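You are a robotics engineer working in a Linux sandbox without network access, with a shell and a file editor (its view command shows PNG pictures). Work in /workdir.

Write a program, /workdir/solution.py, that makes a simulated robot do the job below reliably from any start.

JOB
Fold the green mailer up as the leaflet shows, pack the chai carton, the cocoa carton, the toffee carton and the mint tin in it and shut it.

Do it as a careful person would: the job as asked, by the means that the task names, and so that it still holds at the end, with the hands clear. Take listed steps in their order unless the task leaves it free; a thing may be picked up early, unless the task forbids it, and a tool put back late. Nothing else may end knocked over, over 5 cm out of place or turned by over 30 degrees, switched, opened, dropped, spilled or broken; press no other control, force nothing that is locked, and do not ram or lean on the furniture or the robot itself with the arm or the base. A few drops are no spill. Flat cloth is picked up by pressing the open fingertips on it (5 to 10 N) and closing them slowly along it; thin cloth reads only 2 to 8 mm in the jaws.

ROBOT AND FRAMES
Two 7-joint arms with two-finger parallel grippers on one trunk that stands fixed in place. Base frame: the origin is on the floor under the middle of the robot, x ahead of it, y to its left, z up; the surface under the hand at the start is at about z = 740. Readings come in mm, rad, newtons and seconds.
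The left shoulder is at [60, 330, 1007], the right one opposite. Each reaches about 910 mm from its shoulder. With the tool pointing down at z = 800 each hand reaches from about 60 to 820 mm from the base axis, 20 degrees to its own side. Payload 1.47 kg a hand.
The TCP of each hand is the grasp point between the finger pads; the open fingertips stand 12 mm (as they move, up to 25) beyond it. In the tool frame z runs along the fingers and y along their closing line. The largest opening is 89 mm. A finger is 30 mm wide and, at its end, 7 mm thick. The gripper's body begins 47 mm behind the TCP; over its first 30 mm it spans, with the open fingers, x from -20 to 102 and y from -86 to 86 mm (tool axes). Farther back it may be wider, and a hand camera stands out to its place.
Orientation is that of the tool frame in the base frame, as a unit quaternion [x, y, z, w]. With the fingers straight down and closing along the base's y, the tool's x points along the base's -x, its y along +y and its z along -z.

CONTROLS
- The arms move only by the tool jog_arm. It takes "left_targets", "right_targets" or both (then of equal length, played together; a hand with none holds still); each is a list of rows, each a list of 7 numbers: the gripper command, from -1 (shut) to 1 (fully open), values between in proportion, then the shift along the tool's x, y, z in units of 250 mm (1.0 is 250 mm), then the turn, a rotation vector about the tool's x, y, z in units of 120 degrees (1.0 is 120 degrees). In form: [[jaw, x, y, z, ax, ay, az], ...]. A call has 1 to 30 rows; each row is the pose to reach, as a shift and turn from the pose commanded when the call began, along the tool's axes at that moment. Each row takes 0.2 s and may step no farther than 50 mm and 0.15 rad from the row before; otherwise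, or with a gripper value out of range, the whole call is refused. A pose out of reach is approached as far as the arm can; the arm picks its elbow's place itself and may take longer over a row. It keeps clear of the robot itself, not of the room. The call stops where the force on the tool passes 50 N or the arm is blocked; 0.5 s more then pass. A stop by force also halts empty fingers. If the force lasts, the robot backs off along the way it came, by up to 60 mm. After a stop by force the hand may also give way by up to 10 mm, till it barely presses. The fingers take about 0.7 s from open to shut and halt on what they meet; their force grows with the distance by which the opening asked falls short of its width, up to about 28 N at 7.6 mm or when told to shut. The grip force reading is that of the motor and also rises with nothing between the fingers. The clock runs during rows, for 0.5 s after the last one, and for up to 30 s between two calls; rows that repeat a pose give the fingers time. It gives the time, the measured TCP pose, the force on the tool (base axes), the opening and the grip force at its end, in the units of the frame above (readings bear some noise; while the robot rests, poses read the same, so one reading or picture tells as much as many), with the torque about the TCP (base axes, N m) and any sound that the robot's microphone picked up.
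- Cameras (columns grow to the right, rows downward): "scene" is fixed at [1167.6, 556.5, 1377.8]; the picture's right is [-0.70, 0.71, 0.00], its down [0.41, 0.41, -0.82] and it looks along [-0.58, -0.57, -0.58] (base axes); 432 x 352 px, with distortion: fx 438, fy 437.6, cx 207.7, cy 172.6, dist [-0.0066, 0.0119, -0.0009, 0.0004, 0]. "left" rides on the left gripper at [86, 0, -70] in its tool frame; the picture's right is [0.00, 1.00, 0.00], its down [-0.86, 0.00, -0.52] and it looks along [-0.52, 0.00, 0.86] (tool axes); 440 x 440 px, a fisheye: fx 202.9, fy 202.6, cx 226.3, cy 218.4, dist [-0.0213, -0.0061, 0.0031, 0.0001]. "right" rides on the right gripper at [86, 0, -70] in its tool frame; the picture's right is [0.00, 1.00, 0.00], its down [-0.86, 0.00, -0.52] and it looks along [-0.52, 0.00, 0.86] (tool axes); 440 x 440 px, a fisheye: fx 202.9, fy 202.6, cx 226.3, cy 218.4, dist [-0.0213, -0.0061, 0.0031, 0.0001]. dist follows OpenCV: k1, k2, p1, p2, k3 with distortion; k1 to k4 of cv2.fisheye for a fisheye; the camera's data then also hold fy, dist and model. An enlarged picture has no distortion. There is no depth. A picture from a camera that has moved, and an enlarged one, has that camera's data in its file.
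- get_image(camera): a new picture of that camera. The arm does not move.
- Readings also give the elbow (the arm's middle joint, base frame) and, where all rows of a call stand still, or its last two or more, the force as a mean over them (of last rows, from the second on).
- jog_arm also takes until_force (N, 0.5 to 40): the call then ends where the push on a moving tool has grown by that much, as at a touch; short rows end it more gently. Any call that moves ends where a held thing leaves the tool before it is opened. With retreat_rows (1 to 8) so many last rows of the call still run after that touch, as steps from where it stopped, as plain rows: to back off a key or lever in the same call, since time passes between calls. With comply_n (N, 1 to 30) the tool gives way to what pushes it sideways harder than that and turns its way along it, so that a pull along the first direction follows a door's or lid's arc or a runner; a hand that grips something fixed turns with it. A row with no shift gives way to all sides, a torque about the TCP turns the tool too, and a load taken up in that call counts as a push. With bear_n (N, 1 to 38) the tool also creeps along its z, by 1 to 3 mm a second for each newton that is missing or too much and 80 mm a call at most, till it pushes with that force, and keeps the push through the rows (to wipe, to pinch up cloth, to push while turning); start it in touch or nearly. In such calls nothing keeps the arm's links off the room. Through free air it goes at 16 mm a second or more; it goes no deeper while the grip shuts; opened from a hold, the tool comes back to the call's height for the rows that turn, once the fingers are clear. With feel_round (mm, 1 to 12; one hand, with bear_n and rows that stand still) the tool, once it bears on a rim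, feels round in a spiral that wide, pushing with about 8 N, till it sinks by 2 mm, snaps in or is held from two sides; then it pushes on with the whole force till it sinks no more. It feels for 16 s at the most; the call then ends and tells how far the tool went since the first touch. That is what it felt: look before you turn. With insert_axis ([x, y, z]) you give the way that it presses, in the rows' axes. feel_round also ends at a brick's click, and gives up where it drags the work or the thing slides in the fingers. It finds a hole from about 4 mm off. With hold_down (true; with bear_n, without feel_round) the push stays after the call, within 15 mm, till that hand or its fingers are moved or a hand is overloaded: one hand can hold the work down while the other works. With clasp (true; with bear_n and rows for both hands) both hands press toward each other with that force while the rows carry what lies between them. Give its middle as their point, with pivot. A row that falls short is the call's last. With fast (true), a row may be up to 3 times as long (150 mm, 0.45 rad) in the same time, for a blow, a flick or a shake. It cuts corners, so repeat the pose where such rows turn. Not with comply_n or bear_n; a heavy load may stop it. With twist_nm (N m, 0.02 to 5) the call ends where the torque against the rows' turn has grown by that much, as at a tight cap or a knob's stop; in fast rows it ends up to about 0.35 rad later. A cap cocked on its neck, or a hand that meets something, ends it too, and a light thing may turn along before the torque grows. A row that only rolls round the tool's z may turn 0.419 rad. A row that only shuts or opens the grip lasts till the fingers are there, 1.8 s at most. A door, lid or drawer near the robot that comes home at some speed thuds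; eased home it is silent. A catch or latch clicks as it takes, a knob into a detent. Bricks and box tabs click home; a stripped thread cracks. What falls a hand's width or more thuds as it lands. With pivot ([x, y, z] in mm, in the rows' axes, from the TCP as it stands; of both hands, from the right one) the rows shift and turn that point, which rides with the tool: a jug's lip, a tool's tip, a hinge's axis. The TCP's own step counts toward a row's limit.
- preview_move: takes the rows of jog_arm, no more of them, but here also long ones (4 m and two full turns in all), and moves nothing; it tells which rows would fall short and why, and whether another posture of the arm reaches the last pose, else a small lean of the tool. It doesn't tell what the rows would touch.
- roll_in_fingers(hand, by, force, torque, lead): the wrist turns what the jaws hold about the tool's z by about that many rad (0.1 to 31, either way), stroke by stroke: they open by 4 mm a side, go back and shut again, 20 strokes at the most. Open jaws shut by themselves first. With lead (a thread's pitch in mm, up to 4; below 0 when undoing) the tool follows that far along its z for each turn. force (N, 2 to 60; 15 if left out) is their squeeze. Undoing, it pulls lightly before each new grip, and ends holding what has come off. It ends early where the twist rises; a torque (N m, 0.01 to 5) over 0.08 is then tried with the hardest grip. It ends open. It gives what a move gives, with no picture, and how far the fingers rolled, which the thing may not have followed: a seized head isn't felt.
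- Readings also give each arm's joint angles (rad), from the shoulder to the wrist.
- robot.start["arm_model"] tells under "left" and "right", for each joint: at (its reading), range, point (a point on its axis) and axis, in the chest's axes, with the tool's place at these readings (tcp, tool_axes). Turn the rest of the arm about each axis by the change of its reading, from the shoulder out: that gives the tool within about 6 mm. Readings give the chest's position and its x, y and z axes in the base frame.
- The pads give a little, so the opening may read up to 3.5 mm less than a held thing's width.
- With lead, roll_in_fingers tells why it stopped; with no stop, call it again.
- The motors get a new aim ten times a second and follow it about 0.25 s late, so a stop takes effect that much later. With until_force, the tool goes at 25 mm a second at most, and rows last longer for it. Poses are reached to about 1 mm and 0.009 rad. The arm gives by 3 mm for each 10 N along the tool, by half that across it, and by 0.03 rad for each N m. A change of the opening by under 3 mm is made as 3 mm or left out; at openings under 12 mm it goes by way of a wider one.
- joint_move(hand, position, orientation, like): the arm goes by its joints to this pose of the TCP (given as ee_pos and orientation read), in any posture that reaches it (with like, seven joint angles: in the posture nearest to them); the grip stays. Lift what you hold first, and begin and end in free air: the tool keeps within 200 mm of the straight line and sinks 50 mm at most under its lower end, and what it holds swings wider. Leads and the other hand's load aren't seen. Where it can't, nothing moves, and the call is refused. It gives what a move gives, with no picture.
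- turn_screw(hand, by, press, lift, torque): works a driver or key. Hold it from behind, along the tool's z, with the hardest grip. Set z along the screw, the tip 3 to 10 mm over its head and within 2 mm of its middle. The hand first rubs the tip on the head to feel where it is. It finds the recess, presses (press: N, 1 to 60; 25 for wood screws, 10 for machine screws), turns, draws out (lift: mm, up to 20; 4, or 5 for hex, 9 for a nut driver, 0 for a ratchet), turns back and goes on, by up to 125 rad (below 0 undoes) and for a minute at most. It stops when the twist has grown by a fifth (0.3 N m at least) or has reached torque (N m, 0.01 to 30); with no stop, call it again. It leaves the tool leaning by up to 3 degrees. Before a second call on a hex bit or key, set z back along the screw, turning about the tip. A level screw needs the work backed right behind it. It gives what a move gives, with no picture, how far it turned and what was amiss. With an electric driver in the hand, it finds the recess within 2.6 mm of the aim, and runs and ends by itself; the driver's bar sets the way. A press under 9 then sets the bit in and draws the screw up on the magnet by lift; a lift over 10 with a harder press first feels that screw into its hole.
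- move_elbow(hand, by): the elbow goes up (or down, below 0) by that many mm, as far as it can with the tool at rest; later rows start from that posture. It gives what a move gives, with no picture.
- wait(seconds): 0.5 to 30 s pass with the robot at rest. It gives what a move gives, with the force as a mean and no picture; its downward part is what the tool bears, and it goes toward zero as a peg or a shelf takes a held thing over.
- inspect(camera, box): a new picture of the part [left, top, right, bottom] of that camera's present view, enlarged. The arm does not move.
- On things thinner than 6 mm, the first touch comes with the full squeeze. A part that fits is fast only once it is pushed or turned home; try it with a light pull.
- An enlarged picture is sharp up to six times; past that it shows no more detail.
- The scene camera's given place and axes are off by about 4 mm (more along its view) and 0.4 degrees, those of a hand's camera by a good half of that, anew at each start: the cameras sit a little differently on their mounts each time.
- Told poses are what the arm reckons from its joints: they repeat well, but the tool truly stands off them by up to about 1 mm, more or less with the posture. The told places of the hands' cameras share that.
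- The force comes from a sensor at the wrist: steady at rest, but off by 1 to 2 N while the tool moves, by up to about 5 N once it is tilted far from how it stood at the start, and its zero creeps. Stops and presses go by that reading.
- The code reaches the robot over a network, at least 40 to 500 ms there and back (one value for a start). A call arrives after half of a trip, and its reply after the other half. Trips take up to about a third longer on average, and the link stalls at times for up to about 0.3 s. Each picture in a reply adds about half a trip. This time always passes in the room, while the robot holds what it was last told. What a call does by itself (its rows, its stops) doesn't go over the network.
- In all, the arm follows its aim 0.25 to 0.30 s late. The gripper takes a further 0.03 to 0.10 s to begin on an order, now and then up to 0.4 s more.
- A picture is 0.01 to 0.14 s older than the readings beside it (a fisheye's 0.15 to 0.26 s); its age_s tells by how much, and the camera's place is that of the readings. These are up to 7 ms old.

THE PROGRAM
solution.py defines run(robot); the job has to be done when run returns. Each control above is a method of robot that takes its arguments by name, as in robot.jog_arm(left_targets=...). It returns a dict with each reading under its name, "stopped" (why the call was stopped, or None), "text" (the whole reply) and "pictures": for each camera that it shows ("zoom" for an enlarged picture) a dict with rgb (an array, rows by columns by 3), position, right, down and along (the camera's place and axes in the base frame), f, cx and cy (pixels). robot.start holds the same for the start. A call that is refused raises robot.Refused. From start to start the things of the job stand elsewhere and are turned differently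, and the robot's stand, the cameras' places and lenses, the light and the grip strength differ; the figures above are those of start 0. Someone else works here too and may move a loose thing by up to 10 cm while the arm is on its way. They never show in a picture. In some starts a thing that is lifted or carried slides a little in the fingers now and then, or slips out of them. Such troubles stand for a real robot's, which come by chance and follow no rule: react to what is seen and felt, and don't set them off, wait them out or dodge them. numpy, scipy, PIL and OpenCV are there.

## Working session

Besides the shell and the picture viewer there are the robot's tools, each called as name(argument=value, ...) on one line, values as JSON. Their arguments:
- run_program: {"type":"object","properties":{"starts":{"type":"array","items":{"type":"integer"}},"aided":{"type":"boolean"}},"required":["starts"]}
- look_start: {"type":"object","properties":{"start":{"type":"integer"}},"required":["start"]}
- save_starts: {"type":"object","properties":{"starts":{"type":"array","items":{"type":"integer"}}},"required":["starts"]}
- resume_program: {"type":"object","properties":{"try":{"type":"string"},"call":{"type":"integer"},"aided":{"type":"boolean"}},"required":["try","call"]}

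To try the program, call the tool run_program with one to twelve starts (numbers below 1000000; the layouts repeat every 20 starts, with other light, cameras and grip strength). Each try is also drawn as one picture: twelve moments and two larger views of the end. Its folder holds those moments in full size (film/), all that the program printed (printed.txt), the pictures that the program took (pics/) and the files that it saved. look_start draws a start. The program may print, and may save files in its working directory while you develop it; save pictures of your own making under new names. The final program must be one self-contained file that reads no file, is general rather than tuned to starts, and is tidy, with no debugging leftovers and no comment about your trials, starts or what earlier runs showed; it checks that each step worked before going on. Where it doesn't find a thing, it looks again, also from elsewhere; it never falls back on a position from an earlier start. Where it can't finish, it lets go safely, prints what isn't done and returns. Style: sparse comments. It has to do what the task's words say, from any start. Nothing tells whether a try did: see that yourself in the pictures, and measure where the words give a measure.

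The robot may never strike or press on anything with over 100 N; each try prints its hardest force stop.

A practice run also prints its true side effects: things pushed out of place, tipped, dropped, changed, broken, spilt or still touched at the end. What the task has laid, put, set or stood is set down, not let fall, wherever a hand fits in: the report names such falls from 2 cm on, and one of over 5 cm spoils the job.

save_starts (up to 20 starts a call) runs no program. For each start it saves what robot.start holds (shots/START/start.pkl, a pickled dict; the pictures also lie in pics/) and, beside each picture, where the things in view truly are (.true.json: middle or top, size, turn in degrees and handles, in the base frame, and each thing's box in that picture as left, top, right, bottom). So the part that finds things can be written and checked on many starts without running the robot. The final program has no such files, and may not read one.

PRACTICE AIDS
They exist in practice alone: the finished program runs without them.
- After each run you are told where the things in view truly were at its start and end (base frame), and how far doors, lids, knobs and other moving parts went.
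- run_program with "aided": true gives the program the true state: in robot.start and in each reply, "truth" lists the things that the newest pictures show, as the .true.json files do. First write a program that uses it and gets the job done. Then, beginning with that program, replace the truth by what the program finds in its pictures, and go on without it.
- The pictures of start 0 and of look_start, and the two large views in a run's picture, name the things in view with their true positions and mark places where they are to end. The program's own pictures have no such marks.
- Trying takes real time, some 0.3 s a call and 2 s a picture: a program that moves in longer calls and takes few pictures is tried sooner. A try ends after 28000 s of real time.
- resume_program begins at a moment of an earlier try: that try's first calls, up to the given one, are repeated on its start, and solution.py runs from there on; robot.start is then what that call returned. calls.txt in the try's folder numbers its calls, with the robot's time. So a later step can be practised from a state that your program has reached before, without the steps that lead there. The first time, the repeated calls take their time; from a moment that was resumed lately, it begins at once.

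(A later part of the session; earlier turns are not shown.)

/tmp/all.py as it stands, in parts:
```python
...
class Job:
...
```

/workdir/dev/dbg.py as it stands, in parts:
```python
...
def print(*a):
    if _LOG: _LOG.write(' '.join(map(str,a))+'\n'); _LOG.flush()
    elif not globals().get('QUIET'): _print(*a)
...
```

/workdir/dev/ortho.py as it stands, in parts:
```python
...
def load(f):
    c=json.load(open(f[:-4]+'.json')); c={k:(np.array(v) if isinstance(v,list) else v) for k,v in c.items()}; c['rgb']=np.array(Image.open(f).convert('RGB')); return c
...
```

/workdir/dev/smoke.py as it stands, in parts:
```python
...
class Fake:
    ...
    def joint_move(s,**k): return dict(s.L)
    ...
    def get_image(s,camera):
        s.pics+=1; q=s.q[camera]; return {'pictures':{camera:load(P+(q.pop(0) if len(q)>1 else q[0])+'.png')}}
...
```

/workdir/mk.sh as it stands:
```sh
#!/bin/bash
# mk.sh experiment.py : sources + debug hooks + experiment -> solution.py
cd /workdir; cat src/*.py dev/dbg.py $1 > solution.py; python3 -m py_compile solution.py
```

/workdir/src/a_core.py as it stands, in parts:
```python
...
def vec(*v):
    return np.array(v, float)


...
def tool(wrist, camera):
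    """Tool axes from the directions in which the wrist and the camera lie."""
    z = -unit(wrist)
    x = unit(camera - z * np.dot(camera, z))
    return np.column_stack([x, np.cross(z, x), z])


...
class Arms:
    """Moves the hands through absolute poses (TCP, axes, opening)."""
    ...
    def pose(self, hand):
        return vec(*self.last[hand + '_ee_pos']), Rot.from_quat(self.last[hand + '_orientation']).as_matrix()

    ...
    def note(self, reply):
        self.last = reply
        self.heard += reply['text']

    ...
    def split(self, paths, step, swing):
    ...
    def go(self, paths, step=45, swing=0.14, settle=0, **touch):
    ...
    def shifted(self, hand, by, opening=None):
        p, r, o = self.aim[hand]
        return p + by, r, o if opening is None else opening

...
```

```bash
cd /workdir && sed -n '/STEP pack/,$p' runs/026_start53/log.txt | cut -c1-210 | head -80
```

```text
STEP pack #128 t228
#129 t229 |R -130,-100,170 o60 q |   
  SEE #132 box 474,50,90 s0.60 err -1.5,0.9,-1.1 gap 1.6 1.5s
#133 t233 |L 304,-87,269 o89 F-0,-1,-1 |R -374,-87,358 o88 F1,-0,0 q0.7,-0.0,-0.9,1.7,0.4,1.4,-0.2 |   
#134 t235 |R -374,-87,359 o88 q |   
#135 t237 |L 69,-271,179 o89 F-1,0,-0 |R -191,-272,180 o88 F0,0,1 q0.3,0.5,0.1,1.6,-0.4,0.5,0.6 0.9,0.7,-0.7,1.6,0.5,0.5,0.0 |   
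#136 t238 q |   
  SEE #139 mint tin 717,16,23 s0.39 err -1.5,0.4,-1.2
  SEE #139 toffee carton 840,-145,6 s0.23 err -1.9,0.1,-0.5
  SEE #139 chai carton 818,135,48 s0.45 err -0.2,1.3,-1.3
  SEE #139 cocoa carton 668,-166,23 s0.37 err -2.8,1.3,-1.2
pack mint tin inf
fetch mint tin 2.0394250441345587
  to [655.          24.31398746 740.        ] 52.77334294117992 5.6768098074553315
#140 t244 |L 303,-86,269 o89 |R -375,-88,359 o88 F0,0,1 q-0.4,0.0,0.2,1.9,0.5,1.2,-0.4 0.7,-0.0,-0.9,1.7,0.4,1.4,-0.2 |   
#141 t246 q |   
#142 t249 |R -37,-232,57 o58 F1,0,1 q0.8,0.9,-0.5,1.2,0.5,0.8,-0.1 |   
#143 t250 |R -37,-232,57 o58 F0,0,1 q |   
  SEE #146 mint tin 716,16,23 s0.67 err -1.9,-0.3,-1.0
#147 t252 |R -32,-243,8 o58 F1,-0,1 q0.8,1.1,-0.5,1.1,0.5,0.8,-0.2 |   
#148 t254 |R -33,-244,8 o36 F0,-1,0 q | mint -33,-243,11 22 t0   
#149 t256 |R -24,-181,41 o36 F1,-1,-1 q0.7,0.8,-0.3,1.5,0.5,0.7,-0.7 | mint -25,-181,44 52 t0   
#150 t256 |R -24,-181,21 o36 q | mint -26,-182,25 52 t0   
#151 t258 |R -24,-181,8 o36 q | mint -25,-181,11 52 t0   
#152 t260 |R -24,-181,11 o58 q | mint -25,-182,9 53 t0   
#153 t262 |R -28,-179,157 o58 q0.8,0.6,-0.4,1.4,0.4,0.9,-0.6 |   
#154 t263 q |   
  SEE #157 mint tin 654,24,53 s0.66 err -1.5,-0.5,0.3
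pack mint tin 1.088380319417463
#158 t266 |R -375,-87,359 o89 F0,-1,-0 q0.5,-0.0,-0.7,1.7,0.4,1.4,-0.2 |   
#159 t268 |R -375,-88,359 o89 q |   
#160 t271 |L -20,-183,55 o58 q0.3,0.9,0.2,1.2,-0.0,1.1,1.4 |   
#161 t272 q |   
  SEE #164 mint tin 656,25,52 s0.47 err -0.0,-0.0,-0.6
#165 t274 |L -26,-181,6 o58 q0.3,1.0,0.2,1.2,-0.0,1.0,1.3 |   
#166 t276 |L -25,-182,5 o36 q | mint -25,-183,11 52 t0   
#167 t277 |L -25,-181,84 o36 F0,0,-1 q0.3,0.9,0.2,1.1,-0.0,1.2,1.4 | mint -25,-182,89 52 t0   
#168 t279 |L 27,-69,84 o36 q0.1,0.5,0.4,1.7,-0.1,1.1,0.6 | mint 27,-70,90 0 t1   
#169 t280 |L 26,-69,85 o36 F0,-0,-1 q |   
  SEE #172 box 475,49,90 s0.39 err -0.8,-0.1,-0.7 gap 1.3 1.7s
#173 t283 |L 27,0,82 o36 F0,-0,-1 q0.1,0.3,0.4,2.0,-0.1,1.0,0.6 | mint 27,-1,88 0 t0   
#174 t285 |L 27,-1,21 o36 q0.1,0.4,0.4,2.0,-0.1,0.8,0.6 | mint 27,-2,27 0 t0   
#175 t287 |L 26,-1,8 o36 F-0,-0,-1 q | mint 26,-2,13 0 t0   
#176 t288 |L 26,-1,9 o43 F-0,-0,-1 q |   
#177 t290 |L 27,-0,28 o43 q |   
#178 t292 |L 27,-19,110 o80 q0.1,0.3,0.4,1.9,-0.1,1.0,0.6 |   
#179 t293 q |   
in box 0.7794166
#183 t294 |L 26,-108,154 o80 F-1,0,-0 q0.2,0.6,0.4,1.4,-0.1,1.3,0.5 |   
pack toffee carton inf
fetch toffee carton 2.9259851246599524
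  to [705.         -95.68601254 740.        ] 66.45291794264078 12.267581632039652
#184 t296 |L 304,-88,269 o88 q-0.4,0.0,0.2,1.9,0.5,1.2,-0.4 |   
#185 t298 q |   
#186 t301 |R -198,-340,54 o58 q0.6,0.9,-0.4,1.4,0.6,0.3,-0.2 |   
#187 t302 q |   
  SEE #190 toffee carton 839,-145,7 s0.16 err -3.4,-0.1,-0.0
#191 t304 |R -195,-367,13 o58 F0,-0,1 q0.5,1.1,-0.4,1.2,0.6,0.3,-0.2 |   
#192 t306 |R -195,-367,13 o30 q | toff -196,-364,12 -173 t2   
retry the toffee carton is not square between the fingers
#193 t307 |R -195,-368,12 o30 F0,-0,1 q |  stopped in row 3 (right hand): the force on the tool changed by as much as was asked; the commanded pose now lies on the row's line, as far along as the tool got 
#194 t308 |R -196,-366,13 o42 q | toff -197,-364,10 -173 t0   
#195 t311 |R -200,-327,139 o42 q0.6,0.8,-0.5,1.5,0.5,0.4,-0.2 |   
#196 t314 |R -372,-86,360 o89 q0.4,0.0,-0.6,1.7,0.4,1.4,-0.2 |   
#197 t316 |R -375,-85,359 o89 q |   
#198 t319 |L 69,-272,180 o88 |R -192,-270,180 o89 F1,-0,0 q0.3,0.5,0.1,1.6,-0.4,0.5,0.6 0.7,0.6,-0.5,1.6,0.2,0.5,0.2 |   
#199 t320 q |   
  SEE #202 toffee carton 838,-145,6 s0.16 err -1.8,0.6,-0.8
  SEE #202 chai carton 819,135,48 s0.45 err 0.6,1.0,-0.5
  SEE #202 cocoa carton 668,-166,22 s0.37 err -2.6,1.4,-1.6
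pack toffee carton inf
fetch toffee carton 2.920982812951234
  to [705.         -95.68601254 740.        ] 66.19178137565024 12.174381339228482
#203 t325 |L 303,-89,269 o88 F-0,-1,-0 |R -374,-85,359 o89 F1,-0,-1 q-0.4,0.0,0.2,1.9,0.5,1.2,-0.4 0.3,-0.0,-0.5,1.7,0.4,1.4,-0.2 |   
#204 t328 |L 304,-88,269 o88 q |   
#205 t330 |R -199,-337,53 o58 q0.5,0.9,-0.3,1.4,0.4,0.2,-0.1 |   
#206 t332 |R -199,-338,54 o58 q |   
  SEE #209 toffee carton 837,-146,8 s0.13 err -3.4,-0.4,0.6
#210 t334 |R -197,-365,13 o58 F0,-0,1 q0.4,1.1,-0.3,1.2,0.4,0.2,-0.1 |   
#211 t336 |R -196,-365,13 o30 q | toff -197,-363,12 -172 t0   
```

```bash
cd /workdir && ls runs/026_start53/ && ls runs/026_start53/pics | head -3 && sed -n 188,196p runs/026_start53/calls.txt | cut -c1-400; cat runs/026_start53/printed.txt | head; ls dev; cat /tmp/p.py
```

```text
calls.txt
film
film.png
log.txt
pics
printed.txt
solution.py
states.pkl
000_left.json
000_left.png
000_right.json
188 301.8 s get_image
189 301.9 s get_image
190 302.0 s get_image
191 304.0 s jog_arm
192 305.8 s jog_arm
193 307.0 s jog_arm
194 308.5 s jog_arm
195 310.9 s jog_arm
196 313.8 s jog_arm
dbg.py
e1.py
e10.py
e11.py
e2.py
e3.py
e4.py
e5.py
e6.py
e7.py
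e8.py
e9.py
lib0.py
loc.py
m1.py
old_d_fold.py
old_f_lid.py
old_fold_v1.py
old_push_walls.py
ortho.py
sim.py
smoke.py
vis.py
import sys; sys.path.insert(0,'/workdir/dev')
from vis import *
class Stop(Exception): pass
for n in map(int,sys.argv[1:]):
    T=truth(n); E=ES[n]+4; j=Job.__new__(Job); j.edge=E; j.box=Frame(475,np.clip(0,E-180,E-110),90); j.packed=[]
    j.bends={k:90 for k in PANELS if k[0] not in('base','lid','tuck','wing')}
    j.goods={g:Frame(*T[g]['centre'][:2],T[g]['yaw']) for g in SIZES}
    j.leaflet=np.array([(x,E-468-u*.5,740+u*.86) for x in range(350,790,16) for u in range(0,330,16)])
    jx=max(890,max(f.origin[0]+65 for f in j.goods.values() if E-330<f.origin[1]<E-90))
    j.jars=np.array([vec(jx+i,E-128-84*k,740)+turn(Z,a)@vec(26,0,z) for i in (0,80) for k in range(3) for a in range(0,360,30) for z in range(10,81,14)])
    o=''; t=time.time()
    for g in SIZES:
        P=j.obstacles(g); c,w=packing_grip(j.goods[g],SIZES[g],P)
        if c<PACKABLE: o+=' | direct %d c%.0f'%(w[0],c)
        else:
            L=[]; import vis; vis.print=lambda *a:L.append(a)
            def pick(name,side,grip): L.append((side,grip)); raise Stop
            j.pick=pick
            try: j.fetch(g)
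            except Stop:
                s,gr=L[2]; p=j.goods[g].tip(*gr); o+=' | %d lean%.0f d%.0f r%.0f c%.0f ->%d,%d c%.0f'%(s,np.degrees(np.arccos(-gr[1][2,2])),stretch(HAND[s],p),room(HAND[s],p,P),L[0][2],*L[1][1][:2],L[1][3])
            except Failed as e: o+=' | FAIL %s'%e
        del j.goods[g]
    print(n,o,'%.0fs'%(time.time()-t))
```

```bash
cd /workdir && sed -n '/STEP fold_back/,$p' runs/026_start46/log.txt | cut -c1-230 | head -60; echo; sed -n '/STEP fold_back/,/STEP fold_left/p' runs/026_start53/log.txt | cut -c1-230 | head -60
```

```text
STEP fold_back #66 t96
#67 t99 |L -81,-57,34 o3 F1,-0,4 q0.0,0.5,0.2,1.9,0.3,0.9,-2.1 | M -39,-13,2 60 t0   
#68 t103 |L 73,-51,145 o30 q-0.0,0.4,0.2,1.7,0.3,1.2,-2.1 | fw=88  
#69 t104 q |   
  SEE #72 box 489,148,60 s0.64 err -1.5,0.7,-0.4 gap 1.6 1.3s
  BEND ('front', 0) 130
#73 t110 |L 165,110,150 o24 F-0,0,-1 q-0.3,0.4,-0.1,1.9,0.6,1.6,-1.1 |   
#74 t112 |L 129,110,1 o24 q-0.6,1.0,-0.0,1.8,1.0,1.7,-1.5 |   
#75 t113 q |   
  SEE #78 box 489,147,60 s0.59 err -0.8,-0.2,-0.4 gap 1.1 1.6s
#79 t117 |L 81,88,2 o24 q-0.5,1.0,0.0,2.0,1.1,1.7,-1.6 |   
#80 t119 |L 72,83,2 o3 F-1,1,1 q |   
#81 t124 |L 48,76,26 o5 F-1,0,3 q-0.0,0.7,-0.2,2.0,0.9,1.5,1.1 | M 1,10,2 88 t0 bw=124 row=-2  
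#82 t126 |L 73,30,23 o3 T-4,18,-7 q | bw=133  
#83 t127 |L 72,29,21 o3 F1,1,3 T-19,23,-3 q | bw=136  
#84 t135 q |   
#85 t137 |L 73,52,33 o4 F0,-0,1 T-2,20,2 q-0.0,0.3,-0.2,2.4,1.2,1.2,0.4 | M -2,5,4 87 t1 bw=90 rbe=-4  
END 480,155,90 s0.00 err 5.0,2.5,3.0 E230 M -3,5,4 87 t1 mint -269,-250,9 166 t0 toff -307,-169,10 -141 t0 chai 12,-260,11 54 t0 coco -159,-277,10 4 t0 bw=90 fw=88 lfe=-13 rbe=-4 rfe=-13 row=-2
STEP fold_right #86 t137
#87 t140 |L 72,52,33 o4 F-0,-0,1 T-1,22,-2 |R -199,0,170 o60 F1,1,2 T-7,21,-6 q-0.1,0.1,0.4,2.2,0.9,1.0,-0.3 |   
#88 t141 q |   
  SEE #91 box 474,151,87 s0.49 err -0.6,-0.8,0.4 gap 7.0 1.7s
#92 t146 |R -126,82,26 o0 F1,0,2 T-7,31,-4 q0.0,0.4,0.5,2.4,1.5,0.8,-1.4 |   
#93 t150 |R -53,24,22 o0 F-0,-0,1 q0.7,0.7,0.0,1.5,0.3,1.1,0.1 | lbe=161  
#94 t154 q |   
#95 t157 |R -175,-10,86 o0 F1,0,1 T-5,23,-2 q0.1,0.3,0.3,2.2,1.1,0.8,-0.8 |   
#96 t159 |R -120,-90,12 o0 F1,0,2 T-1,26,-3 q0.2,0.7,0.3,1.9,1.2,0.6,-0.6 |   
#97 t163 |R -54,-22,9 o0 F0,1,0 q0.8,0.7,-0.1,1.7,0.4,0.7,0.4 | fw=85 lbe=92 lfe=158  
#98 t167 q |   
#99 t170 |R -175,-25,84 o0 F1,0,2 T1,26,-1 q0.1,0.3,0.3,2.3,1.2,0.7,-0.6 |   
#100 t171 q |   
  SEE #103 box 474,152,87 s0.48 err -0.7,0.1,0.4 gap 0.9 1.8s
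  BEND ('back ear', -1) 90
  BEND ('front ear', -1) 105
ears 90 105
#104 t175 |R -267,-6,189 o54 F1,0,2 T-4,32,-1 q-0.1,0.0,0.2,2.3,1.0,1.2,-0.5 |   
#105 t178 |L 98,49,35 o4 F-0,1,-0 q-0.4,0.9,-0.1,2.0,1.1,1.9,0.2 | M 16,-1,43 87 t30 bw=87  
#106 t180 |L 98,49,35 o4 |R -161,-6,108 o54 F1,0,2 T-1,23,-3 q0.1,0.2,0.3,2.3,1.4,0.7,-0.7 | low=-3  
#107 t187 |L 74,49,34 o4 F2,1,3 T-11,71,12 |R -79,-7,65 o55 F-2,1,5 T-4,33,-7 q-0.0,0.4,-0.2,2.4,1.2,1.2,0.4 0.2,0.5,0.4,2.1,1.3,0.7,-0.6 | M -1,-2,3 87 t1 lfe=90 low=84 row=3 rwt=2  
#108 t191 |L 75,49,34 o4 F4,-0,3 T-16,63,21 |R -70,-9,41 o42 F-8,7,28 T-15,86,6 q0.8,0.7,-0.1,1.6,0.2,1.0,0.7 | M 1,-3,3 87 t1 lbe=102 lfe=94 liw=40 low=91  
#109 t193 |R -78,-10,41 o41 F-2,5,24 T-26,43,-2 q | lbe=92 lfe=90 liw=43 low=85 lwt=2  
#110 t195 |R -79,-10,41 o41 F-3,4,24 T-27,43,1 q |   
#111 t196 |R F-4,6,31 T-19,53,-3 q |   
#112 t197 |R -79,-11,46 o30 F-6,3,11 T-25,32,-5 q | liw=31 low=90 lwt=-2  
#113 t199 |R F-6,7,33 T-58,55,-4 q | lbe=95  
#114 t201 q |   
#115 t202 |R F-8,10,40 T-45,65,0 q | lfe=92  
#116 t204 |R -80,-12,48 o28 F-4,1,3 T-20,17,-4 q | liw=28  
#117 t206 |R F-7,7,35 T-49,56,3 q | lbe=98  
#118 t207 q |   
#119 t209 |R F-9,8,41 T-34,63,8 q | lbe=101  
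#120 t210 |R F-3,-0,1 q | lbe=95  
#121 t213 |R F-8,6,36 T-49,57,3 q | lbe=97  
#122 t214 q |   
#123 t215 |R F-10,9,43 T-39,64,8 q | lbe=103 lfe=94  
#124 t217 |R -80,-13,48 o26 F-3,0,2 T-13,16,-7 q | lbe=94 lfe=91  
#125 t219 |R F-8,6,36 T-50,60,20 q | lbe=99  
FAILED the tab did not click into its slot
END 474,152,87 s0.48 err -3.7,-0.9,-0.6 E230 M 1,-4,3 88 t1 mint -254,-267,9 166 t0 toff -296,-188,10 -141 t0 chai 27,-265,11 54 t0 coco -143,-289,10 4 t0 bw=87 fw=84 lbe=99 lfe=93 liw=27 low=91 lwt=-2 rbe=-4 rfe=-13 row=3 rwt=3
Not done: locking the right wall, locking the left wall, packing the goods, folding the lid's flaps, shutting the lid (the tab did not click into its slot).

STEP fold_back #47 t65
#48 t70 |L -49,18,35 o3 F-1,-0,5 T39,-35,-5 |R -43,491,359 o89 q0.5,0.5,-0.4,1.9,0.6,1.0,-2.3 | M 10,16,2 60 t0   
#49 t73 |L 73,-51,145 o30 F-0,-0,-1 q0.5,0.4,-0.4,1.7,0.5,1.2,-2.2 |   
#50 t74 q |   
  SEE #53 box 490,149,59 s0.55 err 0.3,1.9,-0.7 gap 2.7 1.3s
  BEND ('front', 0) 130
#54 t79 |L 165,110,150 o24 q0.2,0.5,-0.7,1.8,0.8,1.8,-1.2 |   
#55 t81 |L 129,111,2 o24 F-0,-0,-1 q-0.2,1.1,-0.4,1.8,1.3,2.0,-1.6 |   
#56 t82 |L 128,111,2 o24 F-0,-0,-1 q |   
  SEE #59 box 490,148,59 s0.50 err 0.5,1.2,-0.7 gap 0.6 1.3s
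#60 t85 |L 82,89,1 o24 F0,0,-1 q-0.1,1.0,-0.4,1.9,1.3,1.9,-1.7 |   
#61 t87 |L 73,82,1 o3 q |   
#62 t92 |L 44,77,27 o3 F1,1,0 T-13,14,-1 q0.4,0.8,-0.7,1.9,1.1,1.8,1.0 | M -3,11,2 90 t1 bw=127 fw=88 row=-4  
#63 t92 |L 72,30,23 o3 F0,-0,2 q | bw=134  
#64 t93 |L 73,29,23 o3 F-0,2,6 T-19,18,-4 q | bw=136  
#65 t102 q |   
#66 t104 |L 73,52,33 o3 q0.5,0.5,-0.8,2.4,1.3,1.4,0.3 | bw=90 row=-2  
END 480,153,90 s0.00 err 1.0,1.3,0.0 E228 M -1,1,2 90 t0 mint -137,-238,9 24 t0 toff -298,-362,10 -173 t0 chai -19,-338,11 -131 t0 coco -320,-191,10 -156 t0 bw=90 fw=88 lfe=-13 rfe=-13 row=-2
STEP fold_right #67 t104
#68 t106 |R -200,0,170 o60 q0.6,0.1,-0.3,2.1,1.0,1.1,-0.4 |   
#69 t107 q |   
  SEE #72 box 479,151,89 s0.55 err 0.1,-1.0,-0.6 gap 2.6 1.6s
#73 t111 |R -126,82,26 o0 q0.6,0.4,-0.2,2.3,1.6,1.0,-1.4 |   
#74 t115 |R -53,24,22 o0 F-1,-1,0 q1.0,0.8,-0.4,1.5,0.6,1.2,-0.1 | lbe=159  
#75 t119 q |   
#76 t122 |R -175,-9,86 o0 q0.6,0.4,-0.3,2.1,1.2,1.0,-0.8 |   
#77 t124 |R -120,-91,11 o0 q0.6,0.7,-0.3,1.8,1.4,0.9,-0.7 |   
#78 t128 |R -54,-22,8 o0 F0,1,0 q1.1,0.8,-0.5,1.6,0.7,0.9,0.1 | M 1,-2,2 91 t0 fw=86 lbe=90 lfe=156  
#79 t131 |R -54,-23,8 o0 F0,1,-0 q |   
#80 t134 |R -175,-25,85 o0 F0,-0,1 q0.7,0.3,-0.3,2.2,1.3,0.9,-0.6 |   
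#81 t135 q |   
  SEE #84 box 479,151,90 s0.55 err -0.6,-1.2,-0.2 gap 0.5 1.4s
  BEND ('back ear', -1) 95
  BEND ('front ear', -1) 80
ears 95 80
#85 t139 |R -268,-7,189 o55 q0.5,0.1,-0.5,2.2,1.0,1.2,-0.5 |   
#86 t141 |L 99,51,35 o3 q-0.0,1.0,-0.5,2.0,1.3,2.1,0.1 | M 20,-1,56 90 t40 bw=86  
#87 t143 |R -161,-7,108 o55 q0.7,0.3,-0.3,2.2,1.4,0.9,-0.7 |   
#88 t150 |L 77,51,33 o3 F3,1,-1 |R -80,-8,64 o56 F-3,-1,1 q0.5,0.5,-0.8,2.4,1.3,1.4,0.3 0.7,0.5,-0.2,2.0,1.4,0.9,-0.6 | M 3,-3,2 91 t0 lfe=90 liw=12 low=90 lwt=31  
#89 t154 |L 74,51,33 o3 F-1,-1,-1 |R -72,-7,22 o36 F1,0,1 q1.1,0.8,-0.5,1.6,0.5,1.0,0.4 | M 0,-2,2 91 t0 liw=51 lwt=94  
#90 t156 |R -82,-6,22 o17 F3,1,-1 T5,-15,21 q | liw=90 lwt=79  
#91 t157 |R -85,-7,22 o10 F0,1,-0 q | liw=108 lwt=72  
#92 t158 |R -84,-7,21 o10 F-1,2,4 q | liw=103 lwt=78  
#93 t159 |R -84,-7,20 o10 F-0,0,5 q | liw=100 lwt=80  ['heard: click']
#94 t161 |R F1,-0,0 q |   
#95 t163 |L 182,56,123 o24 F-0,-0,-1 q0.4,0.3,-1.0,2.3,1.0,1.6,0.4 | bw=90 fw=88  
END 479,151,90 s0.55 err -1.6,-1.2,-0.2 E228 M 1,-2,2 90 t0 mint -134,-239,9 24 t0 toff -295,-364,10 -173 t0 chai -16,-339,11 -131 t0 coco -317,-193,10 -156 t0 bw=90 fw=88 lbe=90 lfe=90 liw=100 low=90 lwt=80 rfe=-13 row=-2
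STEP fold_left #96 t163
```

```bash
cd /workdir && sed -n '/STEP pack/,$p' runs/026_start56/log.txt | cut -c1-250 | head -42; python3 -c "
import json,glob
for t in json.load(open(glob.glob('shots/0/pics/*scene.true.json')[0])): 
    if 'toffee' in t['name'] or 'mint' in t['name'] or 'jar' in t['name']: print(t)
"
```

```text
STEP pack #178 t328
#179 t330 |R -130,-100,170 o60 q |   
  SEE #182 box 476,100,90 s0.61 err 1.6,0.2,0.3 gap 0.9 1.7s
#183 t336 |R -425,-85,358 o89 q0.7,0.0,-0.9,1.7,0.4,1.4,-0.2 |   
#184 t338 |R -425,-84,359 o89 q |   
#185 t342 |L 70,-271,180 o88 |R -191,-270,179 o89 q0.3,0.5,-0.0,1.7,-0.3,0.4,0.5 0.9,0.7,-0.7,1.5,0.4,0.5,0.2 |   
#186 t343 q |   
  SEE #189 mint tin 861,-183,154 s0.59 err 2.2,0.6,0.1
  SEE #189 toffee carton 924,233,115 s0.44 err 0.9,0.7,0.2
  SEE #189 chai carton 852,76,135 s0.80 err 1.7,0.0,0.1
  SEE #189 cocoa carton 794,-53,54 s0.21 err 1.7,-0.6,0.0
pack mint tin inf
fetch mint tin 83.92632262298
  to [630.         -31.24400481 740.        ] 214.13258225856293 43.010338936694005
#190 t356 |L 305,-88,268 o88 |R -425,-84,358 o89 q-0.4,0.1,0.1,1.8,0.5,1.3,-0.5 0.6,-0.0,-0.8,1.7,0.4,1.4,-0.2 |   
#191 t358 |R -425,-84,359 o89 F-1,-0,-0 q |   
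#192 t361 |R -258,-349,45 o69 F-1,-0,-0 q0.9,1.4,-1.0,1.1,0.0,0.5,1.4 |   
#193 t362 q |   
  SEE #196 mint tin 861,-184,155 s0.43 err 2.0,-0.3,0.8
#197 t366 |R -284,-381,16 o68 F-1,0,-0 q0.8,1.5,-1.0,0.9,0.0,0.6,1.4 |   
#198 t368 |R -284,-381,17 o36 q | mint -286,-384,10 142 t0   
#199 t371 |R -134,-150,50 o36 F-1,-1,-0 q1.3,1.0,-0.9,2.2,-0.3,-0.8,0.9 | mint -132,-154,43 -159 t0   
#200 t372 |R -134,-150,29 o36 F-0,-0,-1 q1.2,1.0,-0.9,2.2,-0.3,-0.8,0.9 | mint -132,-154,22 -159 t0   
#201 t374 |R -133,-150,16 o36 F-1,-0,-1 q | mint -132,-154,10 -159 t0   
#202 t377 |R -135,-146,20 o68 F-1,-0,-0 q |   
#203 t378 |R -140,-136,158 o68 q1.4,0.6,-1.1,2.3,-0.5,-0.6,0.9 |   
#204 t379 q |   
  SEE #207 mint tin 632,-30,202 s0.33 err 2.0,0.8,0.7
pack mint tin 3.63685657892101
#208 t385 |R -419,-86,355 o89 q-0.2,0.7,-0.1,0.7,-2.7,-1.7,3.0 |   ['right hand out of reach, approached as far as the arm can: row 8 (row 8: joint 6 at its end (1 is at the shoulder); short by 7.0 mm and 0.017 rad)']
#209 t386 |L 306,-88,268 o88 |R -329,-107,282 o79 q0.1,0.9,-0.2,0.6,-2.7,-1.7,3.1 |   ['right hand out of reach, approached as far as the arm can: row 3 (row 3: joint 6, 7 at its end (1 is at the shoulder); short by 11.0 mm and 0.017 rad)']
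retry a pose was out of reach
#210 t389 |R -418,-85,352 o89 q-0.2,0.7,0.1,0.7,-2.8,-1.7,3.1 |   ['right hand out of reach, approached as far as the arm can: row 3 (row 3: joint 6, 7 at its end (1 is at the shoulder); short by 11.0 mm and 0.017 rad)']
#211 t391 |L 128,-226,200 o88 |R -262,-210,233 o89 q0.0,0.3,0.1,1.9,-0.0,0.5,0.1 0.5,1.2,-1.6,0.6,-1.6,-1.5,3.1 |   ['right hand out of reach, approached as far as the arm can: row 6 (row 6: joint 7 at its end (1 is at the shoulder); short by 22.0 mm
FAILED a pose was out of reach
END 476,100,90 s0.61 err 1.6,0.2,0.3 E281 M -0,2,1 90 t0 mint -132,-154,9 -159 t0 toff 130,-448,10 -65 t0 chai -26,-374,11 135 t0 coco -154,-316,10 -126 t0 bw=89 fw=89 lbe=90 lfe=89 liw=99 low=90 lwt=81 rbe=89 rfe=89 riw=99 row=90 rwt=80
Not done: packing the goods, folding the lid's flaps, shutting the lid (a pose was out of reach).Traceback (most recent call last):
  File "<string>", line 4, in <module>
    if 'toffee' in t['name'] or 'mint' in t['name'] or 'jar' in t['name']: print(t)
                   ~^^^^^^^^
TypeError: string indices must be integers, not 'str'
```

```bash
cd /workdir && cat > dev/e12.py <<'E'
def run(robot):
    j=Job(robot); a=j.arms; Arms.note=lambda s,r: setattr(s,'last',r)
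    def to(o):
        a.go({'right':[a.shifted('right',0*Z,o)]},settle=4); L=a.last
        ex=[l for l in L['text'].split('\n') if 'heard' in l]
        return '%.1f->%.1f F%.1f %s'%(o,L['right_opening'],L['right_gripper_force'],ex or '')
    for t in (36,35.5,35,34.5,34,33.5,33,32,31,30,28,26):
        print(to(43),'|',to(t),'|',to(43),'|',to(35))
    r=robot.get_image(camera='right'); print([t for t in r['truth'] if 'toffee' in t['name']])
E
./mk.sh dev/e12.py
```

```text
(no output)
```

resume_program(try="026_start53", call=191, aided=true)

```text
start 53: the program ran to its end; ended at 389 s after 49 calls; force stops 0; side effects: toffee pack is still touched; picture: runs/027_start53/film.png
truly, at the start (base frame, mm): green mailer middle [500.0, 158.0, 741.0], turned -178.0 degrees; chai carton middle [818.0, 134.0, 751.0], turned -131.0 degrees; green mailer inside top [500.0, 154.0, 743.0], turned -178.0 degrees; cocoa carton middle [671.0, -167.0, 750.0], turned -156.0 degrees; toffee carton middle [842.0, -145.0, 750.0], turned -173.0 degrees; mint tin middle [718.0, 16.0, 749.0], turned 24.0 degrees; green mailer front wall middle [497.0, 238.0, 741.0], turned to -0.0 degrees (shut 90.0, open 0.0); green mailer right front ear middle [389.0, 233.0, 741.0], turned to -0.0 degrees (shut 90.0, open 0.0); green mailer right outer wall middle [383.0, 153.0, 741.0], turned to -0.0 degrees (shut 90.0, open 0.0); green mailer tuck flap middle [510.0, -76.0, 741.0], turned to -0.0 degrees (shut 90.0, open 0.0); green mailer right wall top middle [350.0, 152.0, 741.0], turned to -0.0 degrees (shut 90.0, open 0.0); green mailer left front ear middle [604.0, 242.0, 741.0], turned to -0.0 degrees (shut 90.0, open 0.0); green mailer right inner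 wall middle [319.0, 150.0, 741.0], turned to -0.0 degrees (shut 90.0, open 0.0); green mailer right lid wing middle [409.0, -6.0, 741.0], turned to 0.0 degrees (shut 90.0, open 0.0); green mailer back wall middle [503.0, 78.0, 741.0], turned to -0.0 degrees (shut 90.0, open 0.0); green mailer lid middle [507.0, -1.0, 741.0], turned to -0.0 degrees (shut 90.0, open 0.0)
truly, at the end (base frame, mm): green mailer middle [476.0, 49.0, 741.0], turned 91.0 degrees; chai carton middle [818.0, 134.0, 751.0], turned -131.0 degrees; green mailer inside top [472.0, 49.0, 743.0], turned 91.0 degrees; cocoa carton middle [671.0, -167.0, 750.0], turned -156.0 degrees; toffee carton middle [843.0, -144.0, 750.0], turned -173.0 degrees; mint tin middle [477.0, 75.0, 752.0], turned 0.0 degrees; coffee pot middle [900.0, -65.0, 777.0], turned 180.0 degrees; sugar pot middle [980.0, -65.0, 777.0], turned 180.0 degrees; tea pot middle [900.0, 20.0, 777.0], turned 171.0 degrees; milk powder pot middle [980.0, 20.0, 777.0], turned -171.0 degrees; cardamom pot middle [900.0, 105.0, 777.0], turned -171.0 degrees; ginger pot middle [980.0, 105.0, 777.0], turned 171.0 degrees; leaflet middle [597.0, -337.0, 873.0], turned 177.0 degrees; green mailer right lid wing middle [423.0, 147.0, 850.0], turned to 0.2 degrees (shut 90.0, open 0.0); green mailer right wall top middle [475.0, 135.0, 800.0], turned to 80.5 degrees (shut 90.0, open 0.0); green mailer right front ear middle [504.0, 135.0, 769.0], turned to 89.4 degrees (shut 90.0, open 0.0)
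truly, parts that move: green mailer front wall turns from 90 (shut) to 0 (open) degrees: -0 at the start, -0 to 148.6 on the way, 89.2 at the end; green mailer right front ear turns from 90 (shut) to 0 (open) degrees: -0 at the start, -27.9 to 161.1 on the way, 89.4 at the end; green mailer right outer wall turns from 90 (shut) to 0 (open) degrees: -0 at the start, -4.3 to 90.5 on the way, 89.6 at the end; green mailer tuck flap turns from 90 (shut) to 0 (open) degrees: -0 at the start, -0 to -0 on the way, -0 at the end; green mailer right wall top turns from 90 (shut) to 0 (open) degrees: -0 at the start, -1.4 to 99.3 on the way, 80.5 at the end; green mailer left front ear turns from 90 (shut) to 0 (open) degrees: -0 at the start, -27.9 to 156.3 on the way, 89.4 at the end; green mailer right inner wall turns from 90 (shut) to 0 (open) degrees: -0 at the start, -1 to 105.1 on the way, 98.6 at the end; green mailer right lid wing turns from 90 (shut) to 0 (open) degrees: 0 at the start, 0 to 0.2 on the way, 0.2 at the end
```

```bash
cd /workdir && cat runs/027_start53/log.txt; cat > dev/e13.py <<'E'
def run(robot):
    j=Job(robot); a=j.arms; Arms.note=lambda s,r: setattr(s,'last',r)
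    def show(t): L=a.last; print(t,'t%.1f'%L['time'],np.round(L['right_joint angles'],2),np.round(L['right_ee_pos']),np.round(L['right_elbow']),[l for l in L['text'].split('\n') if l and not l.startswith(('left_','right_','time','chest'))])
    def jm(p,R,like):
        try: a.note(robot.joint_move(hand='right',position=list(map(float,p)),orientation=Rot.from_matrix(R).as_quat().tolist(),like=like)); a.aim['right']=(vec(*p),R,a.aim['right'][2]); show('jm')
        except robot.Refused as e: print('refused',e)
    show('start')
    p,R=a.pose('right')
    jm(p+60*Z,tool(Z,X),[.5,.3,0,1.6,0,1.2,0.5])
    P,R=vec(560,-330,1110),tool(vec(-.15,-.45,1),X)
    jm(P,R,[-.2,0,0,1.8,0,1.4,0])
    jm(P,R,[.7,0,-.9,1.7,.4,1.4,-.2])
    jm(P,R,[-.2,0,0,1.8,0,1.4,0])
    jm(P,R,[-.2,.7,-.1,.7,-2.7,-1.6,2.9])
    jm(P,R,[-.2,0,0,1.8,0,1.4,0])
    for x,y,z,w,c in ((740,-100,930,(-.6,0,1),X),(840,-145,780,(-.8,0,1),X),(700,0,780,(0.14,0,1),X+Y),(560,-330,1110,(-.15,-.45,1),X)):
        a.go({'right':[(vec(x,y,z+60),tool(vec(*w),c),89)]}); show('jog')
E
./mk.sh dev/e13.py
```

```text
43.0->43.2 F0.0  | 36.0->36.0 F0.0  | 43.0->43.2 F0.0  | 35.0->35.6 F0.8 
43.0->42.4 F0.0  | 35.5->36.0 F0.9  | 43.0->42.8 F0.2  | 35.0->35.6 F2.0 
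43.0->43.2 F0.1  | 35.0->36.0 F1.4  | 43.0->42.8 F0.0  | 35.0->35.6 F2.0 
43.0->43.2 F0.0  | 34.5->35.2 F2.3  | 43.0->43.2 F0.0  | 35.0->35.6 F1.3 
43.0->42.4 F0.1  | 34.0->35.2 F3.6  | 43.0->42.8 F0.1  | 35.0->35.6 F1.7 
43.0->43.2 F0.0  | 33.5->34.8 F3.2  | 43.0->42.8 F0.0  | 35.0->35.6 F1.2 
43.0->43.2 F0.1  | 33.0->34.8 F3.9  | 43.0->42.8 F0.1  | 35.0->35.6 F1.4 
43.0->43.2 F0.1  | 32.0->34.8 F5.9  | 43.0->43.2 F0.0  | 35.0->35.6 F0.8 
43.0->42.8 F0.0  | 31.0->34.5 F8.6  | 43.0->42.8 F0.0  | 35.0->35.6 F1.6 
43.0->43.2 F0.0  | 30.0->34.1 F11.0  | 43.0->43.6 F0.0  | 35.0->35.2 F1.9 
43.0->43.2 F0.0  | 28.0->33.5 F16.1  | 43.0->42.8 F0.0  | 35.0->35.6 F1.4 
43.0->43.2 F0.1  | 26.0->33.5 F19.2  | 43.0->42.4 F0.1  | 35.0->35.2 F1.8 
[{'name': 'toffee carton', 'centre': [843.0, -144.0, 750.0], 'size': [55.0, 36.0, 20.0], 'yaw': -173.0, 'tilt': 0, 'foot_top_z': [740.0, 760.0]}]
```

resume_program(try="026_start56", call=203)

```text
start 56: the program crashed; ended at 399 s after 9 calls; force stops 0; side effects: mailer leaflet is still touched; picture: runs/028_start56/film.png
truly, at the start (base frame, mm): green mailer middle [623.0, 38.0, 741.0], turned 101.0 degrees; chai carton middle [850.0, 76.0, 751.0], turned 135.0 degrees; green mailer inside top [619.0, 37.0, 743.0], turned 101.0 degrees; cocoa carton middle [792.0, -52.0, 750.0], turned -126.0 degrees; toffee carton middle [923.0, 232.0, 750.0], turned -65.0 degrees; mint tin middle [859.0, -184.0, 749.0], turned 154.0 degrees; green mailer left lid wing middle [485.0, -89.0, 741.0], turned to 0.0 degrees (shut 90.0, open 0.0); leaflet middle [588.0, -276.0, 873.0], turned 177.0 degrees; green mailer left back ear middle [566.0, -83.0, 741.0], turned to 0.0 degrees (shut 90.0, open 0.0); green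 mailer tuck flap middle [392.0, -7.0, 741.0], turned to -0.0 degrees (shut 90.0, open 0.0); green mailer lid middle [466.0, 7.0, 741.0], turned to -0.0 degrees (shut 90.0, open 0.0); green mailer back wall middle [543.0, 22.0, 741.0], turned to -0.0 degrees (shut 90.0, open 0.0); green mailer left outer wall middle [645.0, -78.0, 741.0], turned to -0.0 degrees (shut 90.0, open 0.0); green mailer left wall top middle [651.0, -110.0, 741.0], turned to -0.0 degrees (shut 90.0, open 0.0); green mailer left inner wall middle [657.0, -140.0, 741.0], turned to -0.0 degrees (shut 90.0, open 0.0); green mailer right lid wing middle [447.0, 103.0, 741.0], turned to 0.0 degrees (shut 90.0, open 0.0)
truly, at the end (base frame, mm): green mailer middle [474.0, 100.0, 741.0], turned 90.0 degrees; chai carton middle [850.0, 76.0, 751.0], turned 135.0 degrees; green mailer inside top [470.0, 100.0, 743.0], turned 90.0 degrees; cocoa carton middle [792.0, -52.0, 750.0], turned -126.0 degrees; toffee carton middle [923.0, 232.0, 750.0], turned -65.0 degrees; mint tin middle [630.0, -31.0, 749.0], turned -159.0 degrees; coffee pot middle [950.0, -15.0, 777.0], turned 180.0 degrees; green mailer left front ear middle [504.0, 15.0, 769.0], turned to 89.4 degrees (shut 90.0, open 0.0); green mailer front wall middle [526.0, 100.0, 770.0], turned to 89.2 degrees (shut 90.0, open 0.0); tea pot middle [950.0, 70.0, 777.0], turned 171.0 degrees; green mailer left wall top middle [474.0, 15.0, 800.0], turned to 80.6 degrees (shut 90.0, open 0.0); leaflet middle [601.0, -269.0, 873.0], turned 177.0 degrees; green mailer left outer wall middle [474.0, 12.0, 771.0], turned to 89.6 degrees (shut 90.0, open 0.0); green mailer left inner wall middle [474.0, 19.0, 772.0], turned to 98.6 degrees (shut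 90.0, open 0.0); green mailer left back ear middle [445.0, 15.0, 769.0], turned to 89.4 degrees (shut 90.0, open 0.0); cardamom pot middle [950.0, 155.0, 777.0], turned -171.0 degrees
truly, parts that move: green mailer left lid wing turns from 90 (shut) to 0 (open) degrees: 0 at the start, 0 to 0.4 on the way, 0.4 at the end; green mailer left back ear turns from 90 (shut) to 0 (open) degrees: 0 at the start, -1.4 to 156.5 on the way, 89.4 at the end; green mailer tuck flap turns from 90 (shut) to 0 (open) degrees: -0 at the start, -0 to -0 on the way, -0 at the end; green mailer lid turns from 90 (shut) to 0 (open) degrees: -0 at the start, -0 to 0.7 on the way, 0.4 at the end; green mailer back wall turns from 90 (shut) to 0 (open) degrees: -0 at the start, -0.2 to 136.3 on the way, 89.4 at the end; green mailer left outer wall turns from 90 (shut) to 0 (open) degrees: -0 at the start, -0.3 to 90.5 on the way, 89.6 at the end; green mailer left wall top turns from 90 (shut) to 0 (open) degrees: -0 at the start, -0 to 94.1 on the way, 80.6 at the end; green mailer left inner wall turns from 90 (shut) to 0 (open) degrees: -0 at the start, -0 to 109.7 on the way, 98.6 at the end
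Traceback (most recent call last):
  File "solution.py", line 1234, in run
    a.go({'right':[(vec(x,y,z+60),tool(vec(*w),c),89)]}); show('jog')
    ~~~~^^^^^^^^^^^^^^^^^^^^^^^^^^^^^^^^^^^^^^^^^^^^^^^^
  File "solution.py", line 157, in go
    raise OutOfReach('a pose was out of reach')
<run_path>.OutOfReach: a pose was out of reach
```

```bash
cd /workdir && cat runs/028_start56/log.txt
```

```text
start t378.2 [ 1.39  0.59 -1.08  2.32 -0.54 -0.57  0.9 ] [598. -45. 908.] [ 139. -158. 1237.] ["right joints allow a turn about the tool's z of: [5.236, -5.411]"]
jm t381.1 [ 0.49  0.48 -0.    1.38  0.    1.27  0.49] [599. -44. 969.] [ 221. -244. 1242.] []
jm t383.0 [-0.03 -0.   -0.17  1.71  0.44  1.4  -0.24] [ 560. -330. 1110.] [ 110. -340. 1300.] []
jm t384.7 [-0.03 -0.   -0.17  1.71  0.44  1.4  -0.24] [ 560. -330. 1110.] [ 111. -340. 1300.] []
jm t385.8 [-0.03 -0.   -0.17  1.71  0.44  1.4  -0.24] [ 560. -330. 1110.] [ 111. -340. 1300.] []
jm t388.9 [-1.69  0.32  1.7   1.73  0.1   1.31  0.01] [ 560. -330. 1109.] [ 102. -421. 1287.] []
jm t391.7 [-0.55 -0.    0.35  1.71  0.45  1.4  -0.24] [ 560. -330. 1109.] [ 111. -340. 1300.] []
jog t394.8 [ 0.12  0.53  0.32  1.47 -0.53  0.71  0.68] [ 740. -101.  991.] [ 248. -291. 1235.] ["right joints allow a turn about the tool's z of: [3.142, -4.014]"]
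jog t396.7 [ 0.15  0.97  0.13  1.21 -0.68  0.36  0.76] [ 840. -145.  840.] [ 327. -282. 1129.] ["right joints allow a turn about the tool's z of: [3.142, -4.014]"]
```

View /workdir/runs/028_start56/film.png

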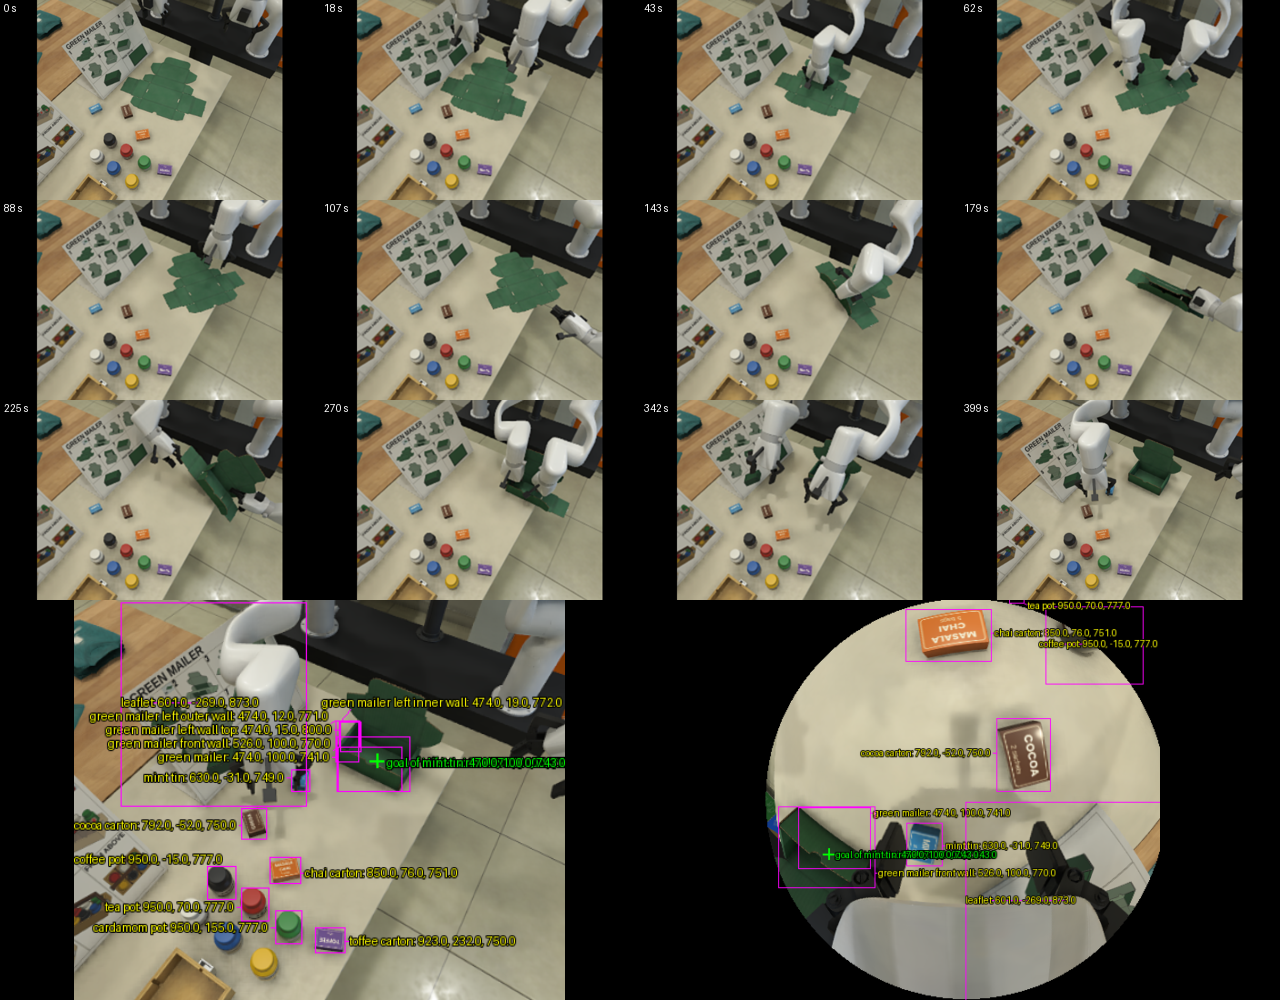

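```bash
cd /workdir && python3 -c "
import pickle,numpy as np
s=pickle.load(open('shots/0/start.pkl','rb')); m=s['arm_model']
for h in m:
    print(h, m[h].keys() if hasattr(m[h],'keys') else m[h])
    for k,v in m[h].items():
        if k=='joints':
            for j in v: print('  ',j)
        else: print(k,v)
"
```

```text
left dict_keys(['at', 'range', 'point', 'axis', 'slides', 'tcp', 'tool_axes'])
at [1.11317, -0.40352, -0.60441, 2.02947, -0.22742, 1.45351, -2.56633]
range [[-3.05433, 3.05433], [-2.02458, 2.05949], [-3.05433, 3.05433], [-0.05236, 3.15905], [-3.05433, 3.05433], [-1.65806, 3.10669], [-3.05433, 3.05433]]
point [[60.0, 330.0, 0.0], [60.0, 330.0, 0.0], [9.2, 433.2, 269.5], [53.5, 410.7, 286.4], [356.0, 235.7, 321.2], [356.0, 235.7, 321.2], [419.7, 194.5, 224.1]]
axis [[0.0, 0.0, -1.0], [0.8971, 0.4418, 0.0], [0.1735, -0.3522, -0.9197], [0.5073, 0.8324, -0.2231], [-0.8337, 0.5396, 0.1176], [0.5434, 0.8395, 0.0009], [0.0001, -0.0011, 1.0]]
slides [False, False, False, False, False, False, False]
tcp [419.7, 194.7, 74.3]
tool_axes [[-1.0, -0.0008, 0.0001], [-0.0008, 1.0, 0.0011], [-0.0001, 0.0011, -1.0]]
right dict_keys(['at', 'range', 'point', 'axis', 'slides', 'tcp', 'tool_axes'])
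at [0.23091, -0.04346, -0.02269, 2.01271, -0.00157, 1.17234, -2.9339]
range [[-3.05433, 3.05433], [-2.02458, 2.05949], [-3.05433, 3.05433], [-0.05236, 3.15905], [-3.05433, 3.05433], [-1.65806, 3.10669], [-3.05433, 3.05433]]
point [[60.0, -330.0, 0.0], [60.0, -330.0, 0.0], [47.6, -332.9, 292.7], [98.9, -322.1, 295.0], [437.2, -250.6, 233.6], [437.2, -250.6, 233.6], [511.6, -234.9, 136.6]]
axis [[0.0, 0.0, 1.0], [-0.2288, 0.9735, 0.0], [-0.0423, -0.0099, 0.9991], [-0.2066, 0.9784, 0.001], [0.9017, 0.1908, -0.3879], [-0.2072, 0.9783, -0.0005], [0.0002, -0.0005, -1.0]]
slides [False, False, False, False, False, False, False]
tcp [511.6, -234.9, -13.2]
tool_axes [[-1.0, -0.0011, -0.0002], [-0.0011, 1.0, -0.0005], [0.0002, -0.0005, -1.0]]
```

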